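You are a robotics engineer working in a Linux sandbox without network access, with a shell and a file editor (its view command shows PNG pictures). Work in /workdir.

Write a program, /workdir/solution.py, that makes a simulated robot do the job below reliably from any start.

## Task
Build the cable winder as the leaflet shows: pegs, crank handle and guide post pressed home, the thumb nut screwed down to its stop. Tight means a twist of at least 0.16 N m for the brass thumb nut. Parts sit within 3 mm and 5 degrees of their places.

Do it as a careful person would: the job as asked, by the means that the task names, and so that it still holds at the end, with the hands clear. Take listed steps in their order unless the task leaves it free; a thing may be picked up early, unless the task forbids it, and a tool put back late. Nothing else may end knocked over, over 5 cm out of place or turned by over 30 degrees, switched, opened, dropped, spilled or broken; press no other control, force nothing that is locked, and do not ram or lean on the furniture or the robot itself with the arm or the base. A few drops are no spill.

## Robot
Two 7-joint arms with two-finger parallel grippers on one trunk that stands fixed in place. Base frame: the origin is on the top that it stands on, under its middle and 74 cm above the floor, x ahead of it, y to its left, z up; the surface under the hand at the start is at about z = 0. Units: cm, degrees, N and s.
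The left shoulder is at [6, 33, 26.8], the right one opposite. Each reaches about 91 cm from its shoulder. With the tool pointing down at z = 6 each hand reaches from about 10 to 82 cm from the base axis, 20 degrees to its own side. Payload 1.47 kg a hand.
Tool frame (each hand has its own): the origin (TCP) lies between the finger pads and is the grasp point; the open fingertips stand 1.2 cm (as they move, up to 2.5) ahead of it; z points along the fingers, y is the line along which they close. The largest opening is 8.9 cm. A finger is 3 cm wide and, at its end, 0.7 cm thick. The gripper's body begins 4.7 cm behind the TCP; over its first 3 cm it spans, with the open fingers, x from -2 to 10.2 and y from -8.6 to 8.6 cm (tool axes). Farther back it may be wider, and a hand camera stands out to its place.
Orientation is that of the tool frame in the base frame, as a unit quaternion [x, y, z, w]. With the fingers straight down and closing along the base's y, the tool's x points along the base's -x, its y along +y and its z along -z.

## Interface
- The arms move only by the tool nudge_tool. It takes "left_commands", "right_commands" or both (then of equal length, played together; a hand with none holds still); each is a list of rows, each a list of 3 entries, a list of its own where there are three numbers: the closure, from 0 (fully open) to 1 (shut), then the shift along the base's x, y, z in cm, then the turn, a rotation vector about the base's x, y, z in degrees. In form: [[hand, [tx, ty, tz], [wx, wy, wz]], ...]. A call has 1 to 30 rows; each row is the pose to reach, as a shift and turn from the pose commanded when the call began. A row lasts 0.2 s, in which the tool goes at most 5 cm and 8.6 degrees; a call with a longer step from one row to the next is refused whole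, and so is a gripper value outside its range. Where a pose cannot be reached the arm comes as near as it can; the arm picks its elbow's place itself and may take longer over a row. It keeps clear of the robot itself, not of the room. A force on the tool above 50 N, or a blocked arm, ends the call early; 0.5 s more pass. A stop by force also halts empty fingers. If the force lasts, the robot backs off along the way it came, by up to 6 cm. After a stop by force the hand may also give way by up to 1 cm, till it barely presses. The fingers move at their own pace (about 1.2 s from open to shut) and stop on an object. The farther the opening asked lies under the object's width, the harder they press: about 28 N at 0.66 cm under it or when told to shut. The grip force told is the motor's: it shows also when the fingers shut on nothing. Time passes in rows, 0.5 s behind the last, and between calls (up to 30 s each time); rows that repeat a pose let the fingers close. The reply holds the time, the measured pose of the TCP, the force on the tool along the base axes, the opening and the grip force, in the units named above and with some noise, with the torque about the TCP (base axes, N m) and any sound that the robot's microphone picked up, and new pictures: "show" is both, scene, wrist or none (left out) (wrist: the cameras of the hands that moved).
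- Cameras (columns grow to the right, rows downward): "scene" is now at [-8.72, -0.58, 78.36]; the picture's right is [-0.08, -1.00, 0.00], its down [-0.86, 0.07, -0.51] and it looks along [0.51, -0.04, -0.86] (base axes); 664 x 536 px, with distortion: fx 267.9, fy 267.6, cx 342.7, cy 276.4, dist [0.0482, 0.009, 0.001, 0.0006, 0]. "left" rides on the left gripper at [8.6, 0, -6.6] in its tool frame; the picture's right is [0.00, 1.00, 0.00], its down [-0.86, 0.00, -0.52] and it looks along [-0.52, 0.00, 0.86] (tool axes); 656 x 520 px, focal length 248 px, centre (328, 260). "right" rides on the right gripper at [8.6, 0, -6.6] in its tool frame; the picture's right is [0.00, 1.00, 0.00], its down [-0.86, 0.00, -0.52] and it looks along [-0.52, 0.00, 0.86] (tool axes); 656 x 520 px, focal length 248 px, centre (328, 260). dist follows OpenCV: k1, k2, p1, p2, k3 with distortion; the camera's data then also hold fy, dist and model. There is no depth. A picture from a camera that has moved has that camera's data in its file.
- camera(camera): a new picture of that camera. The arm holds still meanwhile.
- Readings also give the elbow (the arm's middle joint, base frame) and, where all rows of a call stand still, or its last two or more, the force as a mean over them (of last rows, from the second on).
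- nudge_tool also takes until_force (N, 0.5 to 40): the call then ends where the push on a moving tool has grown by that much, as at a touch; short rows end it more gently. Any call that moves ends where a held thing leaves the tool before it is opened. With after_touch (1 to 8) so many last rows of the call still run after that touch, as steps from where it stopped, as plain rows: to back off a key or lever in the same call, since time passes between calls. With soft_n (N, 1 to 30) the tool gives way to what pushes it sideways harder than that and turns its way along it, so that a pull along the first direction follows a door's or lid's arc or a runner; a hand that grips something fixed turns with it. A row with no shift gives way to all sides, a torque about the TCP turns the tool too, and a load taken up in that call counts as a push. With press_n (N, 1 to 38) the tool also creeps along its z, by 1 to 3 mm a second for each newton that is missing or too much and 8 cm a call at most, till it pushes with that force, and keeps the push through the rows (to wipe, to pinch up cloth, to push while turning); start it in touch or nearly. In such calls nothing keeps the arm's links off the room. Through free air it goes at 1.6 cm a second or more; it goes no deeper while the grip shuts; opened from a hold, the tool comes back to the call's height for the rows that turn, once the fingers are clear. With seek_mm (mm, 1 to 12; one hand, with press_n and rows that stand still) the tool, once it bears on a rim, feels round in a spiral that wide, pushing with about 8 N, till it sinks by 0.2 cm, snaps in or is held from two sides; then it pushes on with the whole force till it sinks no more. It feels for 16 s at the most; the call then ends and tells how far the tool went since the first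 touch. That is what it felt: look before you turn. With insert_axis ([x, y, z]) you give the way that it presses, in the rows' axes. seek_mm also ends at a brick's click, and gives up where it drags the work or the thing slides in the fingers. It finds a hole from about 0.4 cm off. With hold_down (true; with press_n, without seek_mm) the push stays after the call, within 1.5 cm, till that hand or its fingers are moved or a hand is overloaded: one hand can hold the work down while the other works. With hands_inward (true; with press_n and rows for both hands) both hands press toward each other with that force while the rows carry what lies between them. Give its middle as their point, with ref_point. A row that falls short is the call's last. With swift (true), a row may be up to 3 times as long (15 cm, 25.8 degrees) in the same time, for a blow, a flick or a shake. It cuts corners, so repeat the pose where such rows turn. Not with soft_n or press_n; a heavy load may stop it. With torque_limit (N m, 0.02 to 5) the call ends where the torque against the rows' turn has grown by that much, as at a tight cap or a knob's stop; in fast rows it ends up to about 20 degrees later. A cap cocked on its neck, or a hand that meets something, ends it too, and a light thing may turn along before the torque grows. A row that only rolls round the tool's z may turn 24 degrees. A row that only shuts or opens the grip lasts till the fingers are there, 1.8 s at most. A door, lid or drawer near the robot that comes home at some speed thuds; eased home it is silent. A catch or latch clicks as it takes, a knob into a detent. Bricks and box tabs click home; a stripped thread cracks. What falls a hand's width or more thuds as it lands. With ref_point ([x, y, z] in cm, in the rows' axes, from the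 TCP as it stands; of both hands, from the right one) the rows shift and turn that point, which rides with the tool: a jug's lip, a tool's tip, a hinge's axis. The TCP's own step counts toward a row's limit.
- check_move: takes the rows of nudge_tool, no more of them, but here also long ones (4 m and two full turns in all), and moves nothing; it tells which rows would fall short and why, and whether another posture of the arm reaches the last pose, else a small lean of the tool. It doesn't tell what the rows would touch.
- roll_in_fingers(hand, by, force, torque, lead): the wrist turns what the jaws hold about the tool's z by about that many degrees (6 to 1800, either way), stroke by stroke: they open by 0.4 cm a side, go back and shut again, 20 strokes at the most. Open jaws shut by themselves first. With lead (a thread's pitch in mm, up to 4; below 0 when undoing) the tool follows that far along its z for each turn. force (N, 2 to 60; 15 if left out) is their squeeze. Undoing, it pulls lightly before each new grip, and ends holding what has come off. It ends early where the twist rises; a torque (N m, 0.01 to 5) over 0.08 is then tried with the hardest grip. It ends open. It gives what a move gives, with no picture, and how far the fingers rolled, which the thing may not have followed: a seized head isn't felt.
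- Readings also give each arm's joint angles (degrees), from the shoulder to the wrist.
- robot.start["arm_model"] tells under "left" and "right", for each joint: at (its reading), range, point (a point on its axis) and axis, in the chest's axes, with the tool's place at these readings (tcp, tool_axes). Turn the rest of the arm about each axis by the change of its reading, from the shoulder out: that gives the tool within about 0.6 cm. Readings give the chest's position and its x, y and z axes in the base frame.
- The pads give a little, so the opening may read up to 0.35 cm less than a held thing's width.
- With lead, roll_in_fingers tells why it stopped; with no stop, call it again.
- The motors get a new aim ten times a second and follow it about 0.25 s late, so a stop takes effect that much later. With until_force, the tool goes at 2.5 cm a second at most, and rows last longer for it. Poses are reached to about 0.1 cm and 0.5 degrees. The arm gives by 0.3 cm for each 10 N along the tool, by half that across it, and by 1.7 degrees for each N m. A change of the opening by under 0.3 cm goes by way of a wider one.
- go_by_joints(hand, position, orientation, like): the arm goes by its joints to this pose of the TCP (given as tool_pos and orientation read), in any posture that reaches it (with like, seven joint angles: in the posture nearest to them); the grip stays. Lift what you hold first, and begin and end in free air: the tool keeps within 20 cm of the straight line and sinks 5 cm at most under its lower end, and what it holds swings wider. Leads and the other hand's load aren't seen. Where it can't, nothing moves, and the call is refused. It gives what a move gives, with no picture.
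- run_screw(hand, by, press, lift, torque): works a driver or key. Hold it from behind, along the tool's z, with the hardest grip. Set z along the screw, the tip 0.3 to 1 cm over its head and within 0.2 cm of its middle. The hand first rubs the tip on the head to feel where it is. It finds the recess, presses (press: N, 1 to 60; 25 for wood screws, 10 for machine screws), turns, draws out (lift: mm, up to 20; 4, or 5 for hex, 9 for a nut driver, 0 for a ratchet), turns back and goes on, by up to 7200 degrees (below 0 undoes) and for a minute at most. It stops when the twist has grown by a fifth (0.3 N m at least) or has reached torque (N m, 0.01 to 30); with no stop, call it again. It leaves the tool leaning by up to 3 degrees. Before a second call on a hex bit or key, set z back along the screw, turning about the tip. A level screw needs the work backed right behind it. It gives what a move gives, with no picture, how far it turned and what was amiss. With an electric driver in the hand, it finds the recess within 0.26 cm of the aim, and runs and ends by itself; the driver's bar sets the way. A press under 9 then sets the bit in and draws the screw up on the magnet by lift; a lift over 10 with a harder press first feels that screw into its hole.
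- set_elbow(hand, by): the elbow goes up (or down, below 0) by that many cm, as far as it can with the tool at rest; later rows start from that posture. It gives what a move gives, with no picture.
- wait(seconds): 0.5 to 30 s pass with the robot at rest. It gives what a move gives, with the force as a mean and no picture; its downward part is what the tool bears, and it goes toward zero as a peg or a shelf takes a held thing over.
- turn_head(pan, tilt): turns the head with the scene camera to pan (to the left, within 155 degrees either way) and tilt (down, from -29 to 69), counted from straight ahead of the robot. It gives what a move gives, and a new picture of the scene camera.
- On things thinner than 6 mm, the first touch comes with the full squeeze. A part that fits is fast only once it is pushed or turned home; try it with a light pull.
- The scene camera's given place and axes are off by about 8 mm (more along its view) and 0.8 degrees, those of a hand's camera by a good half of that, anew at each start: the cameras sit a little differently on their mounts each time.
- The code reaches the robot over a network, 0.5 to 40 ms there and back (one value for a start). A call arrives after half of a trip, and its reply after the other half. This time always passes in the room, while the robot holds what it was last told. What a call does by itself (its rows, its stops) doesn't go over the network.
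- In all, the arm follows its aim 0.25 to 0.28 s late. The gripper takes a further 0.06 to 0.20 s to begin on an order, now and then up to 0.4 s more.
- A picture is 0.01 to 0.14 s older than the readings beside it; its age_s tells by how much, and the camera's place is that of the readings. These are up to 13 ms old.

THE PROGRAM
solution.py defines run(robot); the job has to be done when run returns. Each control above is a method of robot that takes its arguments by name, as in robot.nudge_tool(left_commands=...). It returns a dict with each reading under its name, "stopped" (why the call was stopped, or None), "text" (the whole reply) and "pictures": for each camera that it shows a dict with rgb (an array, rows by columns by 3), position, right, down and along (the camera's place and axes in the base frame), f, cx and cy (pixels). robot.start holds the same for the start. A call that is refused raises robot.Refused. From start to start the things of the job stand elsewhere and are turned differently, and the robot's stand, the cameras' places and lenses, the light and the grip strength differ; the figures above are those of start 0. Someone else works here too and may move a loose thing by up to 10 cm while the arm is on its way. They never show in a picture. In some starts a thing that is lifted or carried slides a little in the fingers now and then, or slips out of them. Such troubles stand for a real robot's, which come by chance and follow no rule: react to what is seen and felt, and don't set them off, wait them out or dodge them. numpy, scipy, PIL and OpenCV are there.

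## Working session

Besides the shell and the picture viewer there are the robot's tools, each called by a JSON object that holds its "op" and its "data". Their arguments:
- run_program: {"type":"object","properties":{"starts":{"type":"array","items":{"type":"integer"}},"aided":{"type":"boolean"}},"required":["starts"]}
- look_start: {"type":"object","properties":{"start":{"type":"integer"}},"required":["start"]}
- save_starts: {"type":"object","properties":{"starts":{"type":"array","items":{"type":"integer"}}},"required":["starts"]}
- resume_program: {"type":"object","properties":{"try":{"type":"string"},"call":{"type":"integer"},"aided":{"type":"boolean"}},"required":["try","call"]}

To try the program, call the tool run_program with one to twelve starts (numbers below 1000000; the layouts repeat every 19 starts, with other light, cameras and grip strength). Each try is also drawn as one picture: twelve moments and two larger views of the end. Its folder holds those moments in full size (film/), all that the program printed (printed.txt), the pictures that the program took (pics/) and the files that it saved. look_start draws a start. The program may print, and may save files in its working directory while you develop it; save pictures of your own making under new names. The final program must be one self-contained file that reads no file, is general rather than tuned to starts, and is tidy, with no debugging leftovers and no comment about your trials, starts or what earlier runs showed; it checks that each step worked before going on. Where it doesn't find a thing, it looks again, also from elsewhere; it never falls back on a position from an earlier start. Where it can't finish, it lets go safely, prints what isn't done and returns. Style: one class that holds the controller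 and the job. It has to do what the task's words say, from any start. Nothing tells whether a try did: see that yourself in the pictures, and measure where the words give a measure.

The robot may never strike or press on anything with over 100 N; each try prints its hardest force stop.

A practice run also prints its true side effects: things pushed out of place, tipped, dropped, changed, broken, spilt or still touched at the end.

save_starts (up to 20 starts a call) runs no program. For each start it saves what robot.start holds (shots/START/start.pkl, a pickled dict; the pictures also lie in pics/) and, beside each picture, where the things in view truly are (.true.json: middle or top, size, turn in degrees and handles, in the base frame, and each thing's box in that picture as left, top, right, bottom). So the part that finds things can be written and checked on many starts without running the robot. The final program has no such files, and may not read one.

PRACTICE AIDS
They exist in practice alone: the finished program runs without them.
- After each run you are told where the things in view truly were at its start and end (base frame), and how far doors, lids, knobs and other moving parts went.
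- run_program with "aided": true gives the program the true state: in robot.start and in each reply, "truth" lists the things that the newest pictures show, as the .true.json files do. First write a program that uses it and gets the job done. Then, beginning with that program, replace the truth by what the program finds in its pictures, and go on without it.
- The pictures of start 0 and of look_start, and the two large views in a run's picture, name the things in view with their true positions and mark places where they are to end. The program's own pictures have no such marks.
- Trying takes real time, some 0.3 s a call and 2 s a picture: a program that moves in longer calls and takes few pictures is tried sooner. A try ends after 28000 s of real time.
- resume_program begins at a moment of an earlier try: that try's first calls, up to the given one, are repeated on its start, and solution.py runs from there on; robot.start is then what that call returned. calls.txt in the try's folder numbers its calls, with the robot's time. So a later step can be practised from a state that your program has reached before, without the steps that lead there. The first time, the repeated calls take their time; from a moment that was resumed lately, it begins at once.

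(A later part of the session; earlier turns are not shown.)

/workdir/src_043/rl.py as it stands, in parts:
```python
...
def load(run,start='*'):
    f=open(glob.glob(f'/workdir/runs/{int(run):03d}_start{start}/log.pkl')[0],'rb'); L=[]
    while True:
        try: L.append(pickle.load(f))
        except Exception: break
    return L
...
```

{"op": "run_program", "data": {"starts": [412,413,414,415,416,417,418,419,420,421,422,423]}}

```text
start 412: the program ran to its end; ended at 1489 s after 667 calls; force stops 0; side effects: none; picture: runs/043_start412/film.png
truly, at the start (base frame, cm): winder foot middle [25.1, -1.7, 5.8], turned -85.0 degrees; orange bearing ring middle [10.6, 2.5, 0.6], turned 106.0 degrees; blue disc middle [17.2, 21.0, 1.6], turned 112.0 degrees; yellow disc middle [36.1, 24.4, 1.3], turned -107.0 degrees; winding peg middle [14.7, -11.1, 2.7], turned 174.0 degrees; winding peg middle [26.5, -31.5, 2.7], turned 42.0 degrees; winding peg middle [39.0, -16.6, 2.7], turned -52.0 degrees; brass thumb nut middle [27.0, 15.7, 0.7], turned 78.0 degrees; red crank handle middle [11.8, 8.8, 2.7], turned 32.0 degrees; black guide post middle [9.9, -15.2, 3.6], turned 100.0 degrees; peg block middle [26.5, -19.5, 0.9], turned -90.0 degrees; cable winder leaflet middle [58.2, 6.3, 13.3], turned -90.0 degrees; black fuse cap middle [36.5, 33.5, 1.3], turned 90.0 degrees; ceramic fuse middle [37.8, 40.5, 2.0], turned 90.0 degrees
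truly, at the end (base frame, cm): winder foot middle [25.1, -1.7, 5.8], turned -85.0 degrees; blue disc middle [24.9, 0.7, 4.6], turned 107.0 degrees; yellow disc middle [36.1, 24.4, 1.3], turned -107.0 degrees; winding peg middle [25.7, -2.2, 5.9], turned -170.0 degrees; winding peg middle [34.2, -18.3, 0.7], turned 174.0 degrees; winding peg middle [22.0, -0.2, 5.9], turned 45.0 degrees; winding peg middle [27.8, 1.5, 5.9], turned -9.0 degrees; brass thumb nut middle [27.0, 15.7, 0.7], turned 78.0 degrees; red crank handle middle [11.8, 8.8, 2.7], turned 32.0 degrees; black guide post middle [9.9, -15.2, 3.6], turned 100.0 degrees; silver battery charger middle [34.8, 56.0, 3.4], turned 90.0 degrees; green blanking plug middle [34.8, 47.0, 2.4], turned 90.0 degrees; purple cell middle [38.9, 46.5, 3.5], turned -90.0 degrees; plug block middle [37.8, 61.0, 1.8], turned -90.0 degrees; purple cell middle [42.7, 46.5, 3.5], turned 90.0 degrees; ceramic fuse middle [37.8, 40.5, 2.0], turned 90.0 degrees
The ring is mounted.
The blue is mounted.
The peg is mounted.
The peg is mounted.
Trouble: the right hand was stopped in row 12 (right hand): the held thing left the tool; the commanded pose is now the measured one.
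The peg is mounted.
Trouble: the left hand touched something on its way down.
Trouble: the right hand touched something on its way down.
Trouble: the left hand touched something on its way down.
Trouble: the right hand touched something on its way down.
Trouble: the left hand touched something on its way down.
Trouble: the right hand touched something on its way down.
Trouble: the right hand touched something on its way down.
Trouble: the left hand touched something on its way down.
Trouble: the right hand touched something on its way down.
Trouble: the left hand touched something on its way down.
Trouble: the right hand touched something on its way down.
Trouble: the right hand touched something on its way down.
Not done: peg, yellow, nut, handle, post

start 413: the program ran to its end; ended at 770 s after 380 calls; force stops 0; side effects: none; picture: runs/043_start413/film.png
truly, at the start (base frame, cm): winder foot middle [28.7, -5.0, 5.8], turned -87.0 degrees; orange bearing ring middle [42.8, 4.7, 0.6], turned 150.0 degrees; blue disc middle [30.4, 16.2, 1.6], turned -64.0 degrees; yellow disc middle [44.5, 16.7, 1.3], turned -114.0 degrees; winding peg middle [19.5, -11.9, 2.7], turned 143.0 degrees; winding peg middle [22.6, -18.5, 2.7], turned -18.0 degrees; winding peg middle [16.4, -27.0, 2.7], turned -59.0 degrees; winding peg middle [11.4, -15.8, 2.7], turned -50.0 degrees; brass thumb nut middle [40.6, -7.4, 0.7], turned 14.0 degrees; red crank handle middle [41.2, -21.4, 2.7], turned -143.0 degrees; black guide post middle [41.6, -15.5, 3.6], turned 165.0 degrees; cable winder leaflet middle [62.4, -4.0, 13.3], turned -90.0 degrees; peg block middle [31.5, -24.5, 0.9], turned -90.0 degrees; light switch rocker middle [73.5, -47.0,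 45.3], turned to 7.0 degrees (shut -7.0, open 7.0); black fuse cap middle [41.5, 28.5, 1.3], turned 90.0 degrees
truly, at the end (base frame, cm): winder foot middle [28.7, -5.0, 5.8], turned -87.0 degrees; blue disc middle [28.6, -2.6, 4.6], turned -87.0 degrees; yellow disc middle [28.6, -2.6, 8.9], turned -87.0 degrees; winding peg middle [28.8, -5.6, 5.9], turned 160.0 degrees; winding peg middle [31.6, -2.4, 5.9], turned 2.0 degrees; winding peg middle [28.5, 0.4, 5.9], turned -24.0 degrees; winding peg middle [25.6, -2.7, 5.9], turned 115.0 degrees; brass thumb nut middle [28.6, -2.6, 10.9], turned -11.0 degrees; red crank handle middle [26.3, -5.1, 10.4], turned -138.0 degrees; black guide post middle [29.0, -11.0, 4.2], turned -177.0 degrees; silver battery charger middle [39.8, 51.0, 3.4], turned 90.0 degrees; plug block middle [42.8, 56.0, 1.8], turned -90.0 degrees; green blanking plug middle [39.8, 42.0, 2.4], turned 90.0 degrees; purple cell middle [43.9, 41.5, 3.5], turned -90.0 degrees; purple cell middle [47.7, 41.5, 3.5], turned 90.0 degrees; charging bar leaflet middle [62.8, 54.0, 13.3], turned -90.0 degrees
truly, parts that move: light switch rocker turns from -7 (shut) to 7 (open) degrees: 7 at the start, 7 to 7 on the way, 7 at the end
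The ring is mounted.
The blue is mounted.
The peg is mounted.
The peg is mounted.
The peg is mounted.
The peg is mounted.
The yellow is mounted.
Trouble: the nut isn't where it was.
The nut is mounted.
The handle is mounted.
The post is mounted.
The cable winder is built.

start 414: the program ran to its end; ended at 818 s after 389 calls; force stops 0; side effects: none; picture: runs/043_start414/film.png
truly, at the start (base frame, cm): winder foot middle [26.3, 2.1, 5.8], turned -89.0 degrees; orange bearing ring middle [15.6, -2.9, 0.6], turned 60.0 degrees; blue disc middle [9.8, 19.9, 1.6], turned 58.0 degrees; yellow disc middle [29.6, 20.5, 1.3], turned 115.0 degrees; winding peg middle [34.2, -6.9, 2.7], turned 165.0 degrees; winding peg middle [27.7, -29.8, 0.7], turned -179.0 degrees; winding peg middle [8.6, -18.7, 2.7], turned -176.0 degrees; winding peg middle [14.1, -15.4, 2.7], turned -161.0 degrees; brass thumb nut middle [35.8, -1.6, 0.7], turned 71.0 degrees; red crank handle middle [40.1, -18.8, 2.7], turned 42.0 degrees; black guide post middle [7.9, -5.0, 3.6], turned -58.0 degrees; peg block middle [26.5, -19.5, 0.9], turned -90.0 degrees; cable winder leaflet middle [56.7, 2.7, 13.3], turned -90.0 degrees; black fuse cap middle [36.5, 33.5, 1.3], turned 90.0 degrees
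truly, at the end (base frame, cm): winder foot middle [26.3, 2.1, 5.8], turned -89.0 degrees; blue disc middle [26.3, 4.5, 4.6], turned 90.0 degrees; yellow disc middle [26.3, 4.5, 8.9], turned -90.0 degrees; winding peg middle [26.3, 1.5, 5.9], turned 178.0 degrees; winding peg middle [23.3, 4.6, 5.9], turned -25.0 degrees; winding peg middle [26.3, 7.5, 5.9], turned -161.0 degrees; winding peg middle [29.3, 4.5, 5.9], turned -128.0 degrees; brass thumb nut middle [26.2, 4.5, 10.9], turned 68.0 degrees; red crank handle middle [23.9, 2.2, 10.4], turned 88.0 degrees; black guide post middle [26.4, -3.9, 4.2], turned -88.0 degrees; silver battery charger middle [34.8, 56.0, 3.4], turned 90.0 degrees; green blanking plug middle [34.8, 47.0, 2.4], turned 90.0 degrees; purple cell middle [38.9, 46.5, 3.5], turned -90.0 degrees; plug block middle [37.8, 61.0, 1.8], turned -90.0 degrees; purple cell middle [42.7, 46.5, 3.5], turned 90.0 degrees; charging bar leaflet middle [57.9, 59.0, 13.3], turned -90.0 degrees
The ring is mounted.
The blue is mounted.
The peg is mounted.
The peg is mounted.
The peg is mounted.
The peg is mounted.
Trouble: the right hand was stopped in row 9 (right hand): the held thing left the tool; the commanded pose is now the measured one.
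The yellow is mounted.
The nut is mounted.
The handle is mounted.
The post is mounted.
The cable winder is built.

start 415: the program ran to its end; ended at 764 s after 360 calls; force stops 0; side effects: none; picture: runs/043_start415/film.png
truly, at the start (base frame, cm): winder foot middle [16.9, 3.4, 5.8], turned 152.0 degrees; orange bearing ring middle [30.1, 1.6, 0.6], turned 88.0 degrees; blue disc middle [23.4, 23.4, 1.6], turned 171.0 degrees; yellow disc middle [38.0, 14.8, 1.3], turned -89.0 degrees; winding peg middle [8.5, -19.3, 2.7], turned -56.0 degrees; winding peg middle [38.1, -2.2, 2.7], turned -8.0 degrees; winding peg middle [42.6, -28.6, 2.7], turned 89.0 degrees; winding peg middle [13.5, -27.2, 2.7], turned 49.0 degrees; brass thumb nut middle [33.2, -6.5, 0.7], turned -126.0 degrees; red crank handle middle [37.5, -23.3, 2.7], turned -179.0 degrees; black guide post middle [34.4, -0.2, 3.6], turned -3.0 degrees; cable winder leaflet middle [55.3, -4.0, 13.3], turned -92.0 degrees; black fuse cap middle [36.5, 33.5, 1.3], turned 90.0 degrees; peg block middle [26.5, -19.5, 0.9], turned -90.0 degrees; ceramic fuse middle [37.8, 40.5, 2.0], turned 90.0 degrees; purple cell middle [42.7, 46.5, 3.5], turned 90.0 degrees
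truly, at the end (base frame, cm): winder foot middle [16.9, 3.5, 5.8], turned 152.0 degrees; blue disc middle [19.1, 2.3, 4.6], turned 151.0 degrees; yellow disc middle [19.1, 2.3, 8.9], turned 152.0 degrees; winding peg middle [20.5, 4.9, 5.9], turned -55.0 degrees; winding peg middle [21.7, 0.8, 5.9], turned -17.0 degrees; winding peg middle [17.6, -0.4, 5.9], turned 120.0 degrees; brass thumb nut middle [19.1, 2.3, 10.9], turned -144.0 degrees; red crank handle middle [18.1, 5.6, 10.4], turned -115.0 degrees; black guide post middle [11.7, 6.3, 4.2], turned 28.0 degrees; silver battery charger middle [34.8, 56.0, 3.4], turned 90.0 degrees; green blanking plug middle [34.8, 47.0, 2.4], turned 90.0 degrees; purple cell middle [38.9, 46.5, 3.5], turned -90.0 degrees; plug block middle [37.8, 61.0, 1.8], turned -90.0 degrees; purple cell middle [42.7, 46.5, 3.5], turned 90.0 degrees; charging bar leaflet middle [57.8, 59.0, 13.3], turned -90.0 degrees; black fuse cap middle [36.5, 33.5, 1.3], turned 90.0 degrees
The ring is mounted.
The blue is mounted.
The peg is mounted.
The peg is mounted.
The peg is mounted.
The peg is mounted.
The yellow is mounted.
The nut is mounted.
The handle is mounted.
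The post is mounted.
The cable winder is built.

start 416: the program ran to its end; ended at 751 s after 367 calls; force stops 0; side effects: none; picture: runs/043_start416/film.png
truly, at the start (base frame, cm): winder foot middle [30.2, -0.7, 5.8], turned -162.0 degrees; orange bearing ring middle [31.5, 14.5, 0.6], turned 67.0 degrees; blue disc middle [12.5, 17.1, 1.6], turned 75.0 degrees; yellow disc middle [35.9, 23.9, 1.3], turned -85.0 degrees; winding peg middle [39.9, -12.0, 2.7], turned 17.0 degrees; winding peg middle [26.6, -30.0, 2.7], turned 139.0 degrees; winding peg middle [49.8, -23.8, 2.7], turned 106.0 degrees; winding peg middle [33.1, -9.9, 0.7], turned 1.0 degrees; brass thumb nut middle [44.4, -3.8, 0.7], turned -95.0 degrees; red crank handle middle [16.5, -18.1, 2.7], turned -90.0 degrees; black guide post middle [15.4, -21.8, 3.6], turned -178.0 degrees; cable winder leaflet middle [61.3, 6.1, 13.3], turned -95.0 degrees; peg block middle [31.5, -19.5, 0.9], turned -90.0 degrees; black fuse cap middle [41.5, 33.5, 1.3], turned 90.0 degrees; ceramic fuse middle [42.8, 40.5, 2.0], turned 90.0 degrees
truly, at the end (base frame, cm): winder foot middle [30.2, -0.7, 5.8], turned -162.0 degrees; blue disc middle [32.5, 0.0, 4.6], turned 108.0 degrees; yellow disc middle [32.5, 0.0, 8.9], turned -162.0 degrees; winding peg middle [29.7, -1.0, 5.8], turned 15.0 degrees; winding peg middle [35.4, 0.9, 5.9], turned 168.0 degrees; winding peg middle [33.5, -2.9, 5.9], turned 136.0 degrees; brass thumb nut middle [32.5, 0.0, 10.9], turned -102.0 degrees; red crank handle middle [29.5, 1.5, 10.4], turned -165.0 degrees; black guide post middle [24.5, -2.7, 4.2], turned 47.0 degrees; silver battery charger middle [39.8, 56.0, 3.4], turned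 90.0 degrees; green blanking plug middle [39.8, 47.0, 2.4], turned 90.0 degrees; purple cell middle [43.9, 46.5, 3.5], turned -90.0 degrees; plug block middle [42.8, 61.0, 1.8], turned -90.0 degrees; purple cell middle [47.7, 46.5, 3.5], turned 90.0 degrees; black fuse cap middle [41.5, 33.5, 1.3], turned 90.0 degrees; charging bar leaflet middle [62.8, 59.0, 13.3], turned -90.0 degrees
The ring is mounted.
The blue is mounted.
The peg is mounted.
The peg is mounted.
The peg is mounted.
The peg is mounted.
The yellow is mounted.
The nut is mounted.
The handle is mounted.
The post is mounted.
The cable winder is built.

start 417: the program ran to its end; ended at 733 s after 335 calls; force stops 0; side effects: none; picture: runs/043_start417/film.png
truly, at the start (base frame, cm): winder foot middle [30.6, -4.4, 5.8], turned -2.0 degrees; orange bearing ring middle [43.5, -10.4, 0.6], turned 83.0 degrees; blue disc middle [24.8, 11.0, 1.6], turned 161.0 degrees; yellow disc middle [38.0, 12.3, 1.3], turned -19.0 degrees; winding peg middle [46.9, -5.3, 2.7], turned -84.0 degrees; winding peg middle [27.9, -12.7, 2.7], turned -55.0 degrees; winding peg middle [18.2, -19.2, 2.7], turned 177.0 degrees; winding peg middle [46.1, -31.2, 2.7], turned 125.0 degrees; brass thumb nut middle [37.4, -14.0, 0.7], turned 65.0 degrees; red crank handle middle [28.9, -24.4, 3.5], turned 105.0 degrees; black guide post middle [31.6, -12.6, 3.6], turned 14.0 degrees; cable winder leaflet middle [62.2, -2.2, 13.3], turned -88.0 degrees; black fuse cap middle [41.5, 28.5, 1.3], turned 90.0 degrees; peg block middle [31.5, -24.5, 0.9], turned -90.0 degrees; ceramic fuse middle [42.8, 35.5, 2.0], turned 90.0 degrees; purple cell middle [43.9, 41.5, 3.5], turned -90.0 degrees
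truly, at the end (base frame, cm): winder foot middle [30.5, -4.5, 5.8], turned -3.0 degrees; blue disc middle [28.1, -4.3, 4.6], turned 177.0 degrees; yellow disc middle [28.1, -4.3, 8.9], turned -3.0 degrees; winding peg middle [31.1, -4.5, 5.9], turned -98.0 degrees; winding peg middle [25.1, -4.1, 5.9], turned -78.0 degrees; winding peg middle [27.9, -7.3, 5.9], turned -173.0 degrees; winding peg middle [28.3, -1.3, 5.9], turned -175.0 degrees; brass thumb nut middle [28.1, -4.3, 10.9], turned 21.0 degrees; red crank handle middle [30.3, -6.9, 10.4], turned 126.0 degrees; black guide post middle [36.5, -4.7, 4.2], turned 71.0 degrees; silver battery charger middle [39.8, 51.0, 3.4], turned 90.0 degrees; plug block middle [42.8, 56.0, 1.8], turned -90.0 degrees; green blanking plug middle [39.8, 42.0, 2.4], turned 90.0 degrees; purple cell middle [43.9, 41.5, 3.5], turned -90.0 degrees; purple cell middle [47.7, 41.5, 3.5], turned 90.0 degrees; charging bar leaflet middle [62.8, 54.0, 13.3], turned -90.0 degrees
The ring is mounted.
The blue is mounted.
The peg is mounted.
The peg is mounted.
The peg is mounted.
The peg is mounted.
The yellow is mounted.
The nut is mounted.
The handle is mounted.
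The post is mounted.
The cable winder is built.

start 418: the program ran to its end; ended at 705 s after 363 calls; force stops 0; side effects: none; picture: runs/043_start418/film.png
truly, at the start (base frame, cm): winder foot middle [32.9, -4.5, 5.8], turned -105.0 degrees; orange bearing ring middle [21.5, 5.0, 0.6], turned -130.0 degrees; blue disc middle [18.6, 13.9, 1.6], turned 94.0 degrees; yellow disc middle [33.5, 13.2, 1.3], turned -67.0 degrees; winding peg middle [15.9, -20.3, 2.7], turned 177.0 degrees; winding peg middle [39.0, -16.5, 2.7], turned 4.0 degrees; winding peg middle [21.9, -21.5, 2.7], turned -85.0 degrees; winding peg middle [19.5, -30.3, 2.7], turned 29.0 degrees; brass thumb nut middle [28.7, 25.9, 0.7], turned 137.0 degrees; red crank handle middle [39.2, -31.5, 2.7], turned 130.0 degrees; black guide post middle [14.7, -5.5, 3.6], turned 97.0 degrees; peg block middle [31.5, -24.5, 0.9], turned -90.0 degrees; black fuse cap middle [41.5, 28.5, 1.3], turned 90.0 degrees; cable winder leaflet middle [61.3, -5.8, 13.3], turned -89.0 degrees; ceramic fuse middle [42.8, 35.5, 2.0], turned 90.0 degrees; purple cell middle [43.9, 41.5, 3.5], turned -90.0 degrees
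truly, at the end (base frame, cm): winder foot middle [32.9, -4.5, 5.8], turned -105.0 degrees; blue disc middle [33.6, -2.1, 4.6], turned 74.0 degrees; yellow disc middle [33.6, -2.1, 8.9], turned -105.0 degrees; winding peg middle [36.5, -2.9, 5.9], turned 175.0 degrees; winding peg middle [34.4, 0.8, 5.9], turned 33.0 degrees; winding peg middle [32.8, -5.0, 5.9], turned -70.0 degrees; winding peg middle [30.7, -1.3, 5.9], turned 124.0 degrees; brass thumb nut middle [33.5, -2.1, 10.9], turned 105.0 degrees; red crank handle middle [30.7, -3.8, 10.4], turned -169.0 degrees; black guide post middle [31.4, -10.2, 4.2], turned 67.0 degrees; silver battery charger middle [39.8, 51.0, 3.4], turned 90.0 degrees; plug block middle [42.8, 56.0, 1.8], turned -90.0 degrees; green blanking plug middle [39.8, 42.0, 2.4], turned 90.0 degrees; purple cell middle [43.9, 41.5, 3.5], turned -90.0 degrees; purple cell middle [47.7, 41.5, 3.5], turned 90.0 degrees; charging bar leaflet middle [62.9, 54.0, 13.3], turned -90.0 degrees
The ring is mounted.
The blue is mounted.
The peg is mounted.
The peg is mounted.
The peg is mounted.
The peg is mounted.
The yellow is mounted.
The nut is mounted.
The handle is mounted.
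The post is mounted.
The cable winder is built.

start 419: the program ran to its end; ended at 733 s after 346 calls; force stops 0; side effects: none; picture: runs/043_start419/film.png
truly, at the start (base frame, cm): winder foot middle [22.6, -1.8, 5.8], turned -97.0 degrees; orange bearing ring middle [34.1, 7.3, 0.6], turned 159.0 degrees; blue disc middle [18.8, 15.5, 1.6], turned 9.0 degrees; yellow disc middle [42.1, 17.7, 1.3], turned -140.0 degrees; winding peg middle [14.3, -22.8, 2.7], turned 157.0 degrees; winding peg middle [43.1, -17.7, 2.7], turned -173.0 degrees; winding peg middle [28.8, -13.1, 2.7], turned 119.0 degrees; winding peg middle [24.2, -33.8, 2.7], turned -85.0 degrees; brass thumb nut middle [47.4, -11.5, 0.7], turned -162.0 degrees; red crank handle middle [45.2, -30.3, 2.7], turned -128.0 degrees; black guide post middle [42.1, -11.6, 3.6], turned -120.0 degrees; cable winder leaflet middle [62.4, -4.0, 13.3], turned -90.0 degrees; black fuse cap middle [41.5, 28.5, 1.3], turned 90.0 degrees; peg block middle [31.5, -24.5, 0.9], turned -90.0 degrees; ceramic fuse middle [42.8, 35.5, 2.0], turned 90.0 degrees; purple cell middle [43.9, 41.5, 3.5], turned -90.0 degrees
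truly, at the end (base frame, cm): winder foot middle [22.6, -1.8, 5.8], turned -97.0 degrees; blue disc middle [22.9, 0.6, 4.6], turned -6.0 degrees; yellow disc middle [22.9, 0.6, 8.9], turned -97.0 degrees; winding peg middle [23.2, 3.6, 5.9], turned 165.0 degrees; winding peg middle [25.9, 0.3, 5.9], turned -139.0 degrees; winding peg middle [22.6, -2.4, 5.9], turned 112.0 degrees; winding peg middle [19.9, 0.9, 5.9], turned 47.0 degrees; brass thumb nut middle [22.9, 0.6, 10.9], turned -130.0 degrees; red crank handle middle [20.3, -1.5, 10.4], turned -76.0 degrees; black guide post middle [21.8, -7.7, 4.2], turned -98.0 degrees; silver battery charger middle [39.8, 51.0, 3.4], turned 90.0 degrees; plug block middle [42.8, 56.0, 1.8], turned -90.0 degrees; green blanking plug middle [39.8, 42.0, 2.4], turned 90.0 degrees; purple cell middle [43.9, 41.5, 3.5], turned -90.0 degrees; purple cell middle [47.7, 41.5, 3.5], turned 90.0 degrees; ceramic fuse middle [42.8, 35.5, 2.0], turned 90.0 degrees
The ring is mounted.
The blue is mounted.
The peg is mounted.
The peg is mounted.
The peg is mounted.
The peg is mounted.
The yellow is mounted.
The nut is mounted.
The handle is mounted.
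The post is mounted.
The cable winder is built.

start 420: the program ran to its end; ended at 779 s after 368 calls; force stops 0; side effects: none; picture: runs/043_start420/film.png
truly, at the start (base frame, cm): winder foot middle [12.8, -2.8, 5.8], turned 93.0 degrees; orange bearing ring middle [30.5, 1.6, 0.6], turned 98.0 degrees; blue disc middle [14.9, 18.6, 1.6], turned 145.0 degrees; yellow disc middle [35.4, 21.9, 1.3], turned 103.0 degrees; winding peg middle [44.5, -18.8, 2.7], turned 133.0 degrees; winding peg middle [26.4, 5.7, 2.7], turned -148.0 degrees; winding peg middle [25.7, 22.7, 2.7], turned -40.0 degrees; winding peg middle [39.9, 2.0, 2.7], turned 31.0 degrees; brass thumb nut middle [24.7, -34.4, 0.7], turned -103.0 degrees; red crank handle middle [34.7, -22.9, 2.7], turned 141.0 degrees; black guide post middle [37.2, -4.9, 3.6], turned -104.0 degrees; cable winder leaflet middle [56.1, 6.0, 13.3], turned -91.0 degrees; black fuse cap middle [36.5, 33.5, 1.3], turned 90.0 degrees; peg block middle [26.5, -19.5, 0.9], turned -90.0 degrees; ceramic fuse middle [37.8, 40.5, 2.0], turned 90.0 degrees; purple cell middle [42.7, 46.5, 3.5], turned 90.0 degrees
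truly, at the end (base frame, cm): winder foot middle [12.8, -2.8, 5.8], turned 93.0 degrees; blue disc middle [12.9, -5.2, 4.6], turned 91.0 degrees; yellow disc middle [12.9, -5.2, 8.9], turned 92.0 degrees; winding peg middle [12.8, -2.2, 5.9], turned -167.0 degrees; winding peg middle [13.0, -8.2, 5.9], turned -98.0 degrees; winding peg middle [15.9, -5.1, 5.9], turned -11.0 degrees; brass thumb nut middle [12.9, -5.2, 10.9], turned -103.0 degrees; red crank handle middle [15.3, -2.7, 10.4], turned -160.0 degrees; black guide post middle [12.6, 3.3, 4.2], turned -70.0 degrees; silver battery charger middle [34.8, 56.0, 3.4], turned 90.0 degrees; green blanking plug middle [34.8, 47.0, 2.4], turned 90.0 degrees; purple cell middle [38.9, 46.5, 3.5], turned -90.0 degrees; plug block middle [37.8, 61.0, 1.8], turned -90.0 degrees; purple cell middle [42.7, 46.5, 3.5], turned 90.0 degrees; charging bar leaflet middle [57.9, 59.0, 13.3], turned -90.0 degrees; black fuse cap middle [36.5, 33.5, 1.3], turned 90.0 degrees
The ring is mounted.
The blue is mounted.
The peg is mounted.
The peg is mounted.
The peg is mounted.
The peg is mounted.
Trouble: the yellow isn't where it was.
The yellow is mounted.
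The nut is mounted.
The handle is mounted.
The post is mounted.
The cable winder is built.

start 421: the program ran to its end; ended at 745 s after 337 calls; force stops 0; side effects: none; picture: runs/043_start421/film.png
truly, at the start (base frame, cm): winder foot middle [23.4, 1.5, 5.8], turned 176.0 degrees; orange bearing ring middle [43.0, -0.2, 0.6], turned 53.0 degrees; blue disc middle [16.6, 17.3, 1.6], turned 7.0 degrees; yellow disc middle [35.9, 23.0, 1.3], turned -115.0 degrees; winding peg middle [9.8, -10.9, 2.7], turned -130.0 degrees; winding peg middle [34.3, -3.1, 2.7], turned -18.0 degrees; winding peg middle [15.2, -9.5, 2.7], turned 14.0 degrees; winding peg middle [28.5, 9.7, 2.7], turned -58.0 degrees; brass thumb nut middle [40.0, -26.2, 0.7], turned 173.0 degrees; red crank handle middle [44.3, -14.7, 2.7], turned 132.0 degrees; black guide post middle [29.7, -25.8, 0.9], turned -7.0 degrees; light switch rocker middle [68.5, -42.0, 45.3], turned to 7.0 degrees (shut -7.0, open 7.0); cable winder leaflet middle [57.4, 1.0, 13.3], turned -90.0 degrees; peg block middle [30.9, -14.9, 0.9], turned -87.0 degrees; black fuse cap middle [36.5, 33.5, 1.3], turned 90.0 degrees; ceramic fuse middle [37.8, 40.5, 2.0], turned 90.0 degrees
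truly, at the end (base frame, cm): winder foot middle [23.5, 1.5, 5.8], turned 176.0 degrees; blue disc middle [25.9, 1.3, 4.6], turned -4.0 degrees; yellow disc middle [25.9, 1.3, 8.9], turned 176.0 degrees; winding peg middle [28.9, 1.1, 5.9], turned -103.0 degrees; winding peg middle [25.7, -1.7, 5.9], turned -21.0 degrees; winding peg middle [26.1, 4.3, 5.9], turned 11.0 degrees; winding peg middle [22.9, 1.5, 5.9], turned -95.0 degrees; brass thumb nut middle [25.8, 1.3, 10.9], turned -142.0 degrees; red crank handle middle [23.6, 3.9, 10.4], turned 175.0 degrees; black guide post middle [17.5, 1.9, 4.2], turned 20.0 degrees; silver battery charger middle [34.8, 56.0, 3.4], turned 90.0 degrees; green blanking plug middle [34.8, 47.0, 2.4], turned 90.0 degrees; purple cell middle [38.9, 46.5, 3.5], turned -90.0 degrees; plug block middle [37.8, 61.0, 1.8], turned -90.0 degrees; purple cell middle [42.7, 46.5, 3.5], turned 90.0 degrees; charging bar leaflet middle [57.9, 59.0, 13.3], turned -90.0 degrees
truly, parts that move: light switch rocker turns from -7 (shut) to 7 (open) degrees: 7 at the start, 7 to 7 on the way, 7 at the end
The ring is mounted.
The blue is mounted.
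The peg is mounted.
The peg is mounted.
The peg is mounted.
The peg is mounted.
The yellow is mounted.
The nut is mounted.
The handle is mounted.
The post is mounted.
The cable winder is built.

start 422: the program ran to its end; ended at 782 s after 360 calls; force stops 0; side effects: none; picture: runs/043_start422/film.png
truly, at the start (base frame, cm): winder foot middle [25.1, 1.1, 5.8], turned -100.0 degrees; orange bearing ring middle [46.2, 2.9, 0.6], turned -130.0 degrees; blue disc middle [26.1, 23.3, 1.6], turned 0.0 degrees; yellow disc middle [43.4, 13.3, 1.3], turned 123.0 degrees; winding peg middle [36.8, -3.4, 2.7], turned 94.0 degrees; winding peg middle [23.1, -36.9, 2.7], turned -179.0 degrees; winding peg middle [43.4, -4.6, 2.7], turned 159.0 degrees; winding peg middle [13.0, -8.9, 2.7], turned -87.0 degrees; brass thumb nut middle [17.8, -12.9, 0.7], turned 176.0 degrees; red crank handle middle [13.2, -15.4, 2.7], turned -4.0 degrees; black guide post middle [45.8, -24.6, 3.6], turned -134.0 degrees; cable winder leaflet middle [62.3, 0.6, 13.3], turned -92.0 degrees; black fuse cap middle [41.5, 33.5, 1.3], turned 90.0 degrees; ceramic fuse middle [42.8, 40.5, 2.0], turned 90.0 degrees; peg block middle [31.5, -19.5, 0.9], turned -90.0 degrees; purple cell middle [43.9, 46.5, 3.5], turned -90.0 degrees
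truly, at the end (base frame, cm): winder foot middle [25.1, 1.1, 5.8], turned -100.0 degrees; blue disc middle [25.6, 3.4, 4.6], turned -11.0 degrees; yellow disc middle [25.6, 3.5, 8.9], turned -102.0 degrees; winding peg middle [22.6, 4.0, 5.9], turned 116.0 degrees; winding peg middle [25.0, 0.5, 5.9], turned 170.0 degrees; winding peg middle [28.5, 2.9, 5.9], turned 173.0 degrees; winding peg middle [26.1, 6.4, 5.9], turned -95.0 degrees; brass thumb nut middle [25.5, 3.4, 10.9], turned -153.0 degrees; red crank handle middle [22.7, 1.6, 10.4], turned 7.0 degrees; black guide post middle [24.1, -4.8, 4.2], turned -84.0 degrees; silver battery charger middle [39.8, 56.0, 3.4], turned 90.0 degrees; green blanking plug middle [39.8, 47.0, 2.4], turned 90.0 degrees; purple cell middle [43.9, 46.5, 3.5], turned -90.0 degrees; plug block middle [42.8, 61.0, 1.8], turned -90.0 degrees; purple cell middle [47.7, 46.5, 3.5], turned 90.0 degrees; black fuse cap middle [41.5, 33.5, 1.3], turned 90.0 degrees
The ring is mounted.
The blue is mounted.
The peg is mounted.
The peg is mounted.
The peg is mounted.
The peg is mounted.
The yellow is mounted.
The nut is mounted.
The handle is mounted.
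The post is mounted.
The cable winder is built.

start 423: the program ran to its end; ended at 944 s after 469 calls; force stops 0; side effects: none; picture: runs/043_start423/film.png
truly, at the start (base frame, cm): winder foot middle [20.9, -36.2, 5.8], turned 180.0 degrees; orange bearing ring middle [36.5, -41.6, 0.6], turned -46.0 degrees; blue disc middle [14.5, -17.8, 1.6], turned -147.0 degrees; yellow disc middle [33.0, -13.9, 1.3], turned -179.0 degrees; winding peg middle [35.0, -21.7, 2.7], turned 160.0 degrees; winding peg middle [39.1, -36.2, 2.7], turned -45.0 degrees; winding peg middle [9.7, -59.8, 2.7], turned -35.0 degrees; winding peg middle [35.7, -29.9, 2.7], turned 9.0 degrees; brass thumb nut middle [45.7, -45.7, 0.7], turned 129.0 degrees; red crank handle middle [48.2, -33.3, 2.7], turned 176.0 degrees; black guide post middle [18.4, -44.8, 3.6], turned -148.0 degrees; black fuse cap middle [41.5, -1.5, 1.3], turned 90.0 degrees; ceramic fuse middle [42.8, 5.5, 2.0], turned 90.0 degrees; purple cell middle [43.9, 11.5, 3.5], turned -90.0 degrees; green blanking plug middle [39.8, 12.0, 2.4], turned 90.0 degrees; purple cell middle [47.7, 11.5, 3.5], turned 90.0 degrees
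truly, at the end (base frame, cm): winder foot middle [24.1, -36.9, 5.8], turned 179.0 degrees; blue disc middle [26.5, -37.0, 4.6], turned -179.0 degrees; yellow disc middle [26.5, -37.0, 8.9], turned 180.0 degrees; winding peg middle [26.6, -40.0, 5.9], turned 113.0 degrees; winding peg middle [23.5, -37.0, 5.9], turned -64.0 degrees; winding peg middle [26.5, -34.0, 5.9], turned 46.0 degrees; winding peg middle [29.5, -37.0, 5.9], turned -8.0 degrees; brass thumb nut middle [26.5, -37.0, 10.9], turned 143.0 degrees; red crank handle middle [24.2, -34.6, 10.4], turned 176.0 degrees; peg block middle [31.5, -54.5, 0.9], turned -90.0 degrees; small parts block middle [33.0, 64.5, 1.0], turned -90.0 degrees; cable winder leaflet middle [61.3, -39.3, 13.3], turned -93.0 degrees; battery case middle [29.5, 88.0, 1.1], turned -90.0 degrees; plug block middle [42.8, 26.0, 1.8], turned -90.0 degrees; orange case lid middle [42.0, 88.0, 0.9], turned -90.0 degrees; silver battery charger middle [39.8, 21.0, 3.4], turned 90.0 degrees
The ring is mounted.
Trouble: the right hand was stopped in row 10 (right hand): the held thing left the tool; the commanded pose is now the measured one.
The blue is mounted.
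The peg is mounted.
The peg is mounted.
The peg is mounted.
The peg is mounted.
Trouble: the right hand was stopped in row 11 (right hand): the held thing left the tool; the commanded pose is now the measured one.
The yellow is mounted.
The nut is mounted.
The handle is mounted.
The post is mounted.
The cable winder is built.
```

```bash
cd /workdir && ls runs/043_start412/pics | grep png | sed -n 45,110p | tr '\n' ' '; echo; sed -n 215,300p runs/043_start412/calls.txt | tr '\n' ';'
```

```text
224_left.png 227_left.png 231_left.png 237_left.png 239_left.png 244_left.png 250_left.png 253_left.png 263_left.png 266_left.png 268_left.png 277_left.png 280_left.png 283_left.png 286_left.png 293_right.png 296_right.png 299_right.png 302_right.png 307_right.png 309_right.png 317_right.png 321_right.png 324_right.png 327_right.png 333_left.png 336_left.png 340_left.png 343_left.png 348_left.png 350_left.png 358_left.png 361_left.png 365_left.png 368_left.png 374_right.png 377_right.png 380_right.png 383_right.png 388_right.png 390_right.png 398_right.png 401_right.png 404_right.png 408_right.png 414_left.png 417_left.png 420_left.png 423_left.png 428_left.png 430_left.png 438_left.png 441_left.png 444_left.png 447_left.png 455_right.png 458_right.png 461_right.png 464_right.png 469_right.png 471_right.png 479_right.png 482_right.png 485_right.png 488_right.png 495_left.png 
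215 411.2 s check_move;216 415.7 s nudge_tool;217 418.5 s nudge_tool;218 419.2 s nudge_tool;219 423.3 s nudge_tool;220 424.1 s nudge_tool;221 424.8 s nudge_tool;222 425.8 s nudge_tool;223 426.5 s nudge_tool;224 427.2 s nudge_tool;225 427.9 s nudge_tool;226 430.2 s nudge_tool;227 432.3 s nudge_tool;228 434.2 s nudge_tool;229 436.1 s nudge_tool;230 436.9 s nudge_tool;231 437.9 s check_move;232 441.2 s nudge_tool;233 442.0 s nudge_tool;234 447.5 s nudge_tool;235 448.2 s nudge_tool;236 449.0 s nudge_tool;237 450.0 s nudge_tool;238 451.0 s nudge_tool;239 452.1 s nudge_tool;240 454.6 s nudge_tool;241 454.6 s check_move;242 459.0 s nudge_tool;243 459.7 s nudge_tool;244 459.7 s check_move;245 463.4 s nudge_tool;246 464.2 s nudge_tool;247 464.2 s check_move;248 468.3 s nudge_tool;249 469.0 s nudge_tool;250 469.0 s check_move;251 473.2 s nudge_tool;252 473.9 s nudge_tool;253 473.9 s check_move;254 476.8 s nudge_tool;255 476.8 s check_move;256 481.3 s nudge_tool;257 485.5 s nudge_tool;258 486.2 s nudge_tool;259 486.2 s check_move;260 489.9 s nudge_tool;261 490.7 s nudge_tool;262 490.7 s check_move;263 494.8 s nudge_tool;264 495.5 s nudge_tool;265 495.6 s check_move;266 499.7 s nudge_tool;267 500.4 s nudge_tool;268 530.4 s check_move;269 535.4 s nudge_tool;270 538.3 s nudge_tool;271 539.0 s nudge_tool;272 544.5 s nudge_tool;273 545.2 s nudge_tool;274 546.1 s nudge_tool;275 547.0 s nudge_tool;276 548.0 s nudge_tool;277 549.1 s nudge_tool;278 551.6 s nudge_tool;279 551.6 s check_move;280 555.8 s nudge_tool;281 556.5 s nudge_tool;282 556.5 s check_move;283 560.3 s nudge_tool;284 561.0 s nudge_tool;285 561.0 s check_move;286 565.1 s nudge_tool;287 565.9 s nudge_tool;288 565.9 s check_move;289 570.0 s nudge_tool;290 570.7 s nudge_tool;291 570.8 s check_move;292 573.7 s nudge_tool;293 573.7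 s check_move;294 578.2 s nudge_tool;295 582.3 s nudge_tool;296 583.1 s nudge_tool;297 583.1 s check_move;298 586.8 s nudge_tool;299 587.5 s nudge_tool;300 587.5 s check_move;
```

View /workdir/runs/043_start412/film.png

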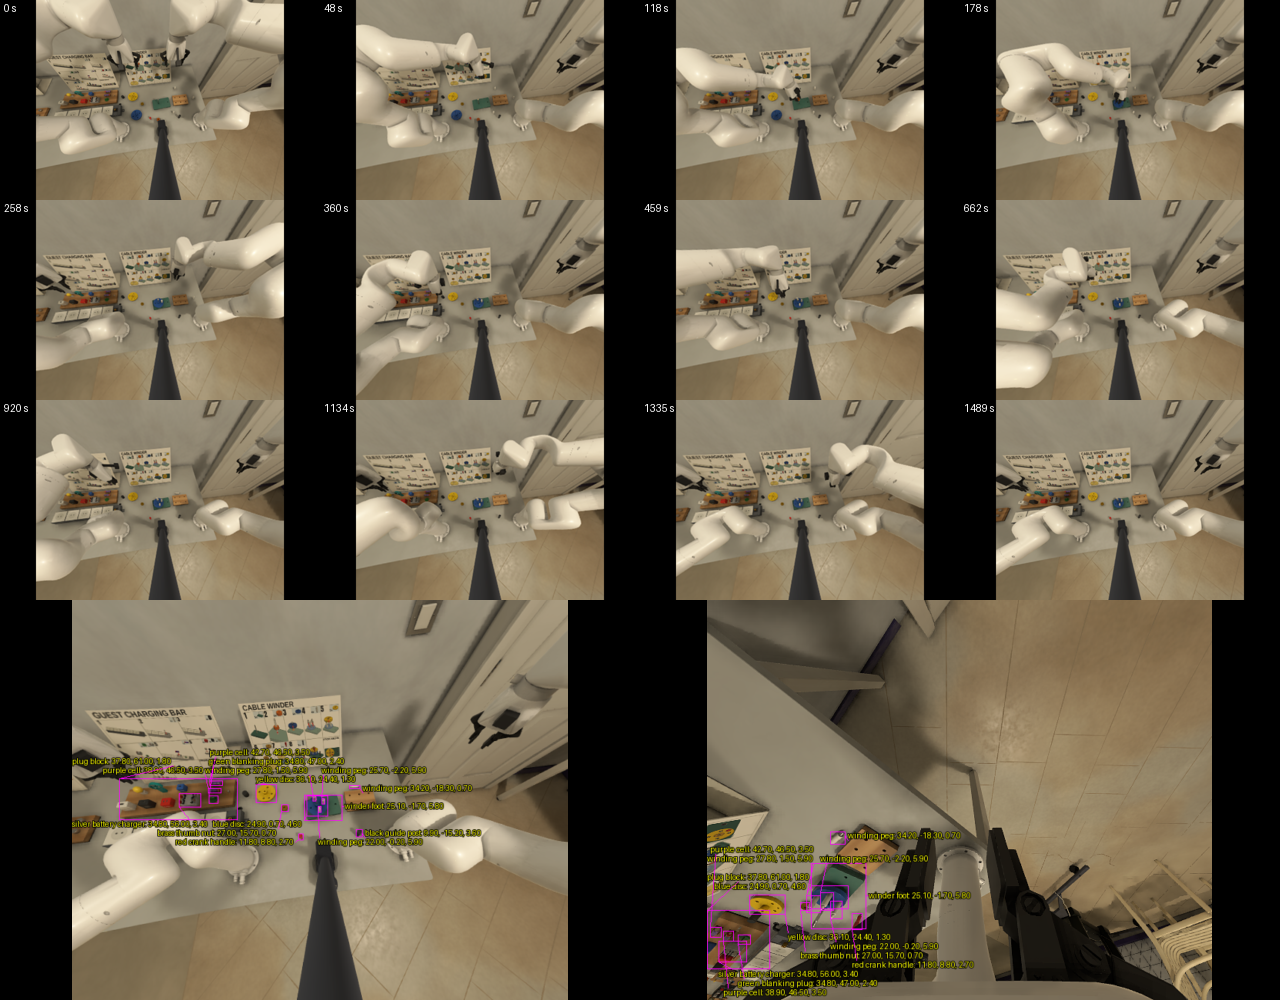

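```bash
cd /workdir && python3 - <<'EOF'
import cv2,numpy as np,json
T=[]
for n in ('266_left','268_left','307_right','309_right','348_left','350_left'):
    im=cv2.imread(f'runs/043_start412/pics/{n}.png'); im=(255*(im/255.)**.7).astype(np.uint8); cv2.putText(im,n,(5,20),0,.7,(255,255,255),2); T.append(im)
    j=json.load(open(f'runs/043_start412/pics/{n}.json')); print(n,{k:j[k] for k in j if k in('position','along','right')})
cv2.imwrite('v/a.png',np.vstack([np.hstack(T[0::2]),np.hstack(T[1::2])]))
EOF
```

```text
266_left {'position': [33.39, -26.05, 24.08], 'right': [-0.9959, 0.0901, -0.0017], 'along': [0.0482, 0.5162, -0.8551]}
268_left {'position': [33.55, -26.06, 11.77], 'right': [-0.9959, 0.0903, -0.0016], 'along': [0.0481, 0.5161, -0.8552]}
307_right {'position': [34.89, -10.82, 26.48], 'right': [0.9963, -0.0859, 0.0009], 'along': [-0.0186, -0.2245, -0.9743]}
309_right {'position': [34.84, -10.78, 14.28], 'right': [0.9969, -0.0777, -0.0011], 'along': [-0.0187, -0.2253, -0.9741]}
348_left {'position': [33.52, -26.16, 23.95], 'right': [-0.9959, 0.0903, 0.0014], 'along': [0.0457, 0.517, -0.8548]}
350_left {'position': [33.64, -26.29, 11.86], 'right': [-0.9966, 0.0823, 0.0019], 'along': [0.0412, 0.5183, -0.8541]}
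```

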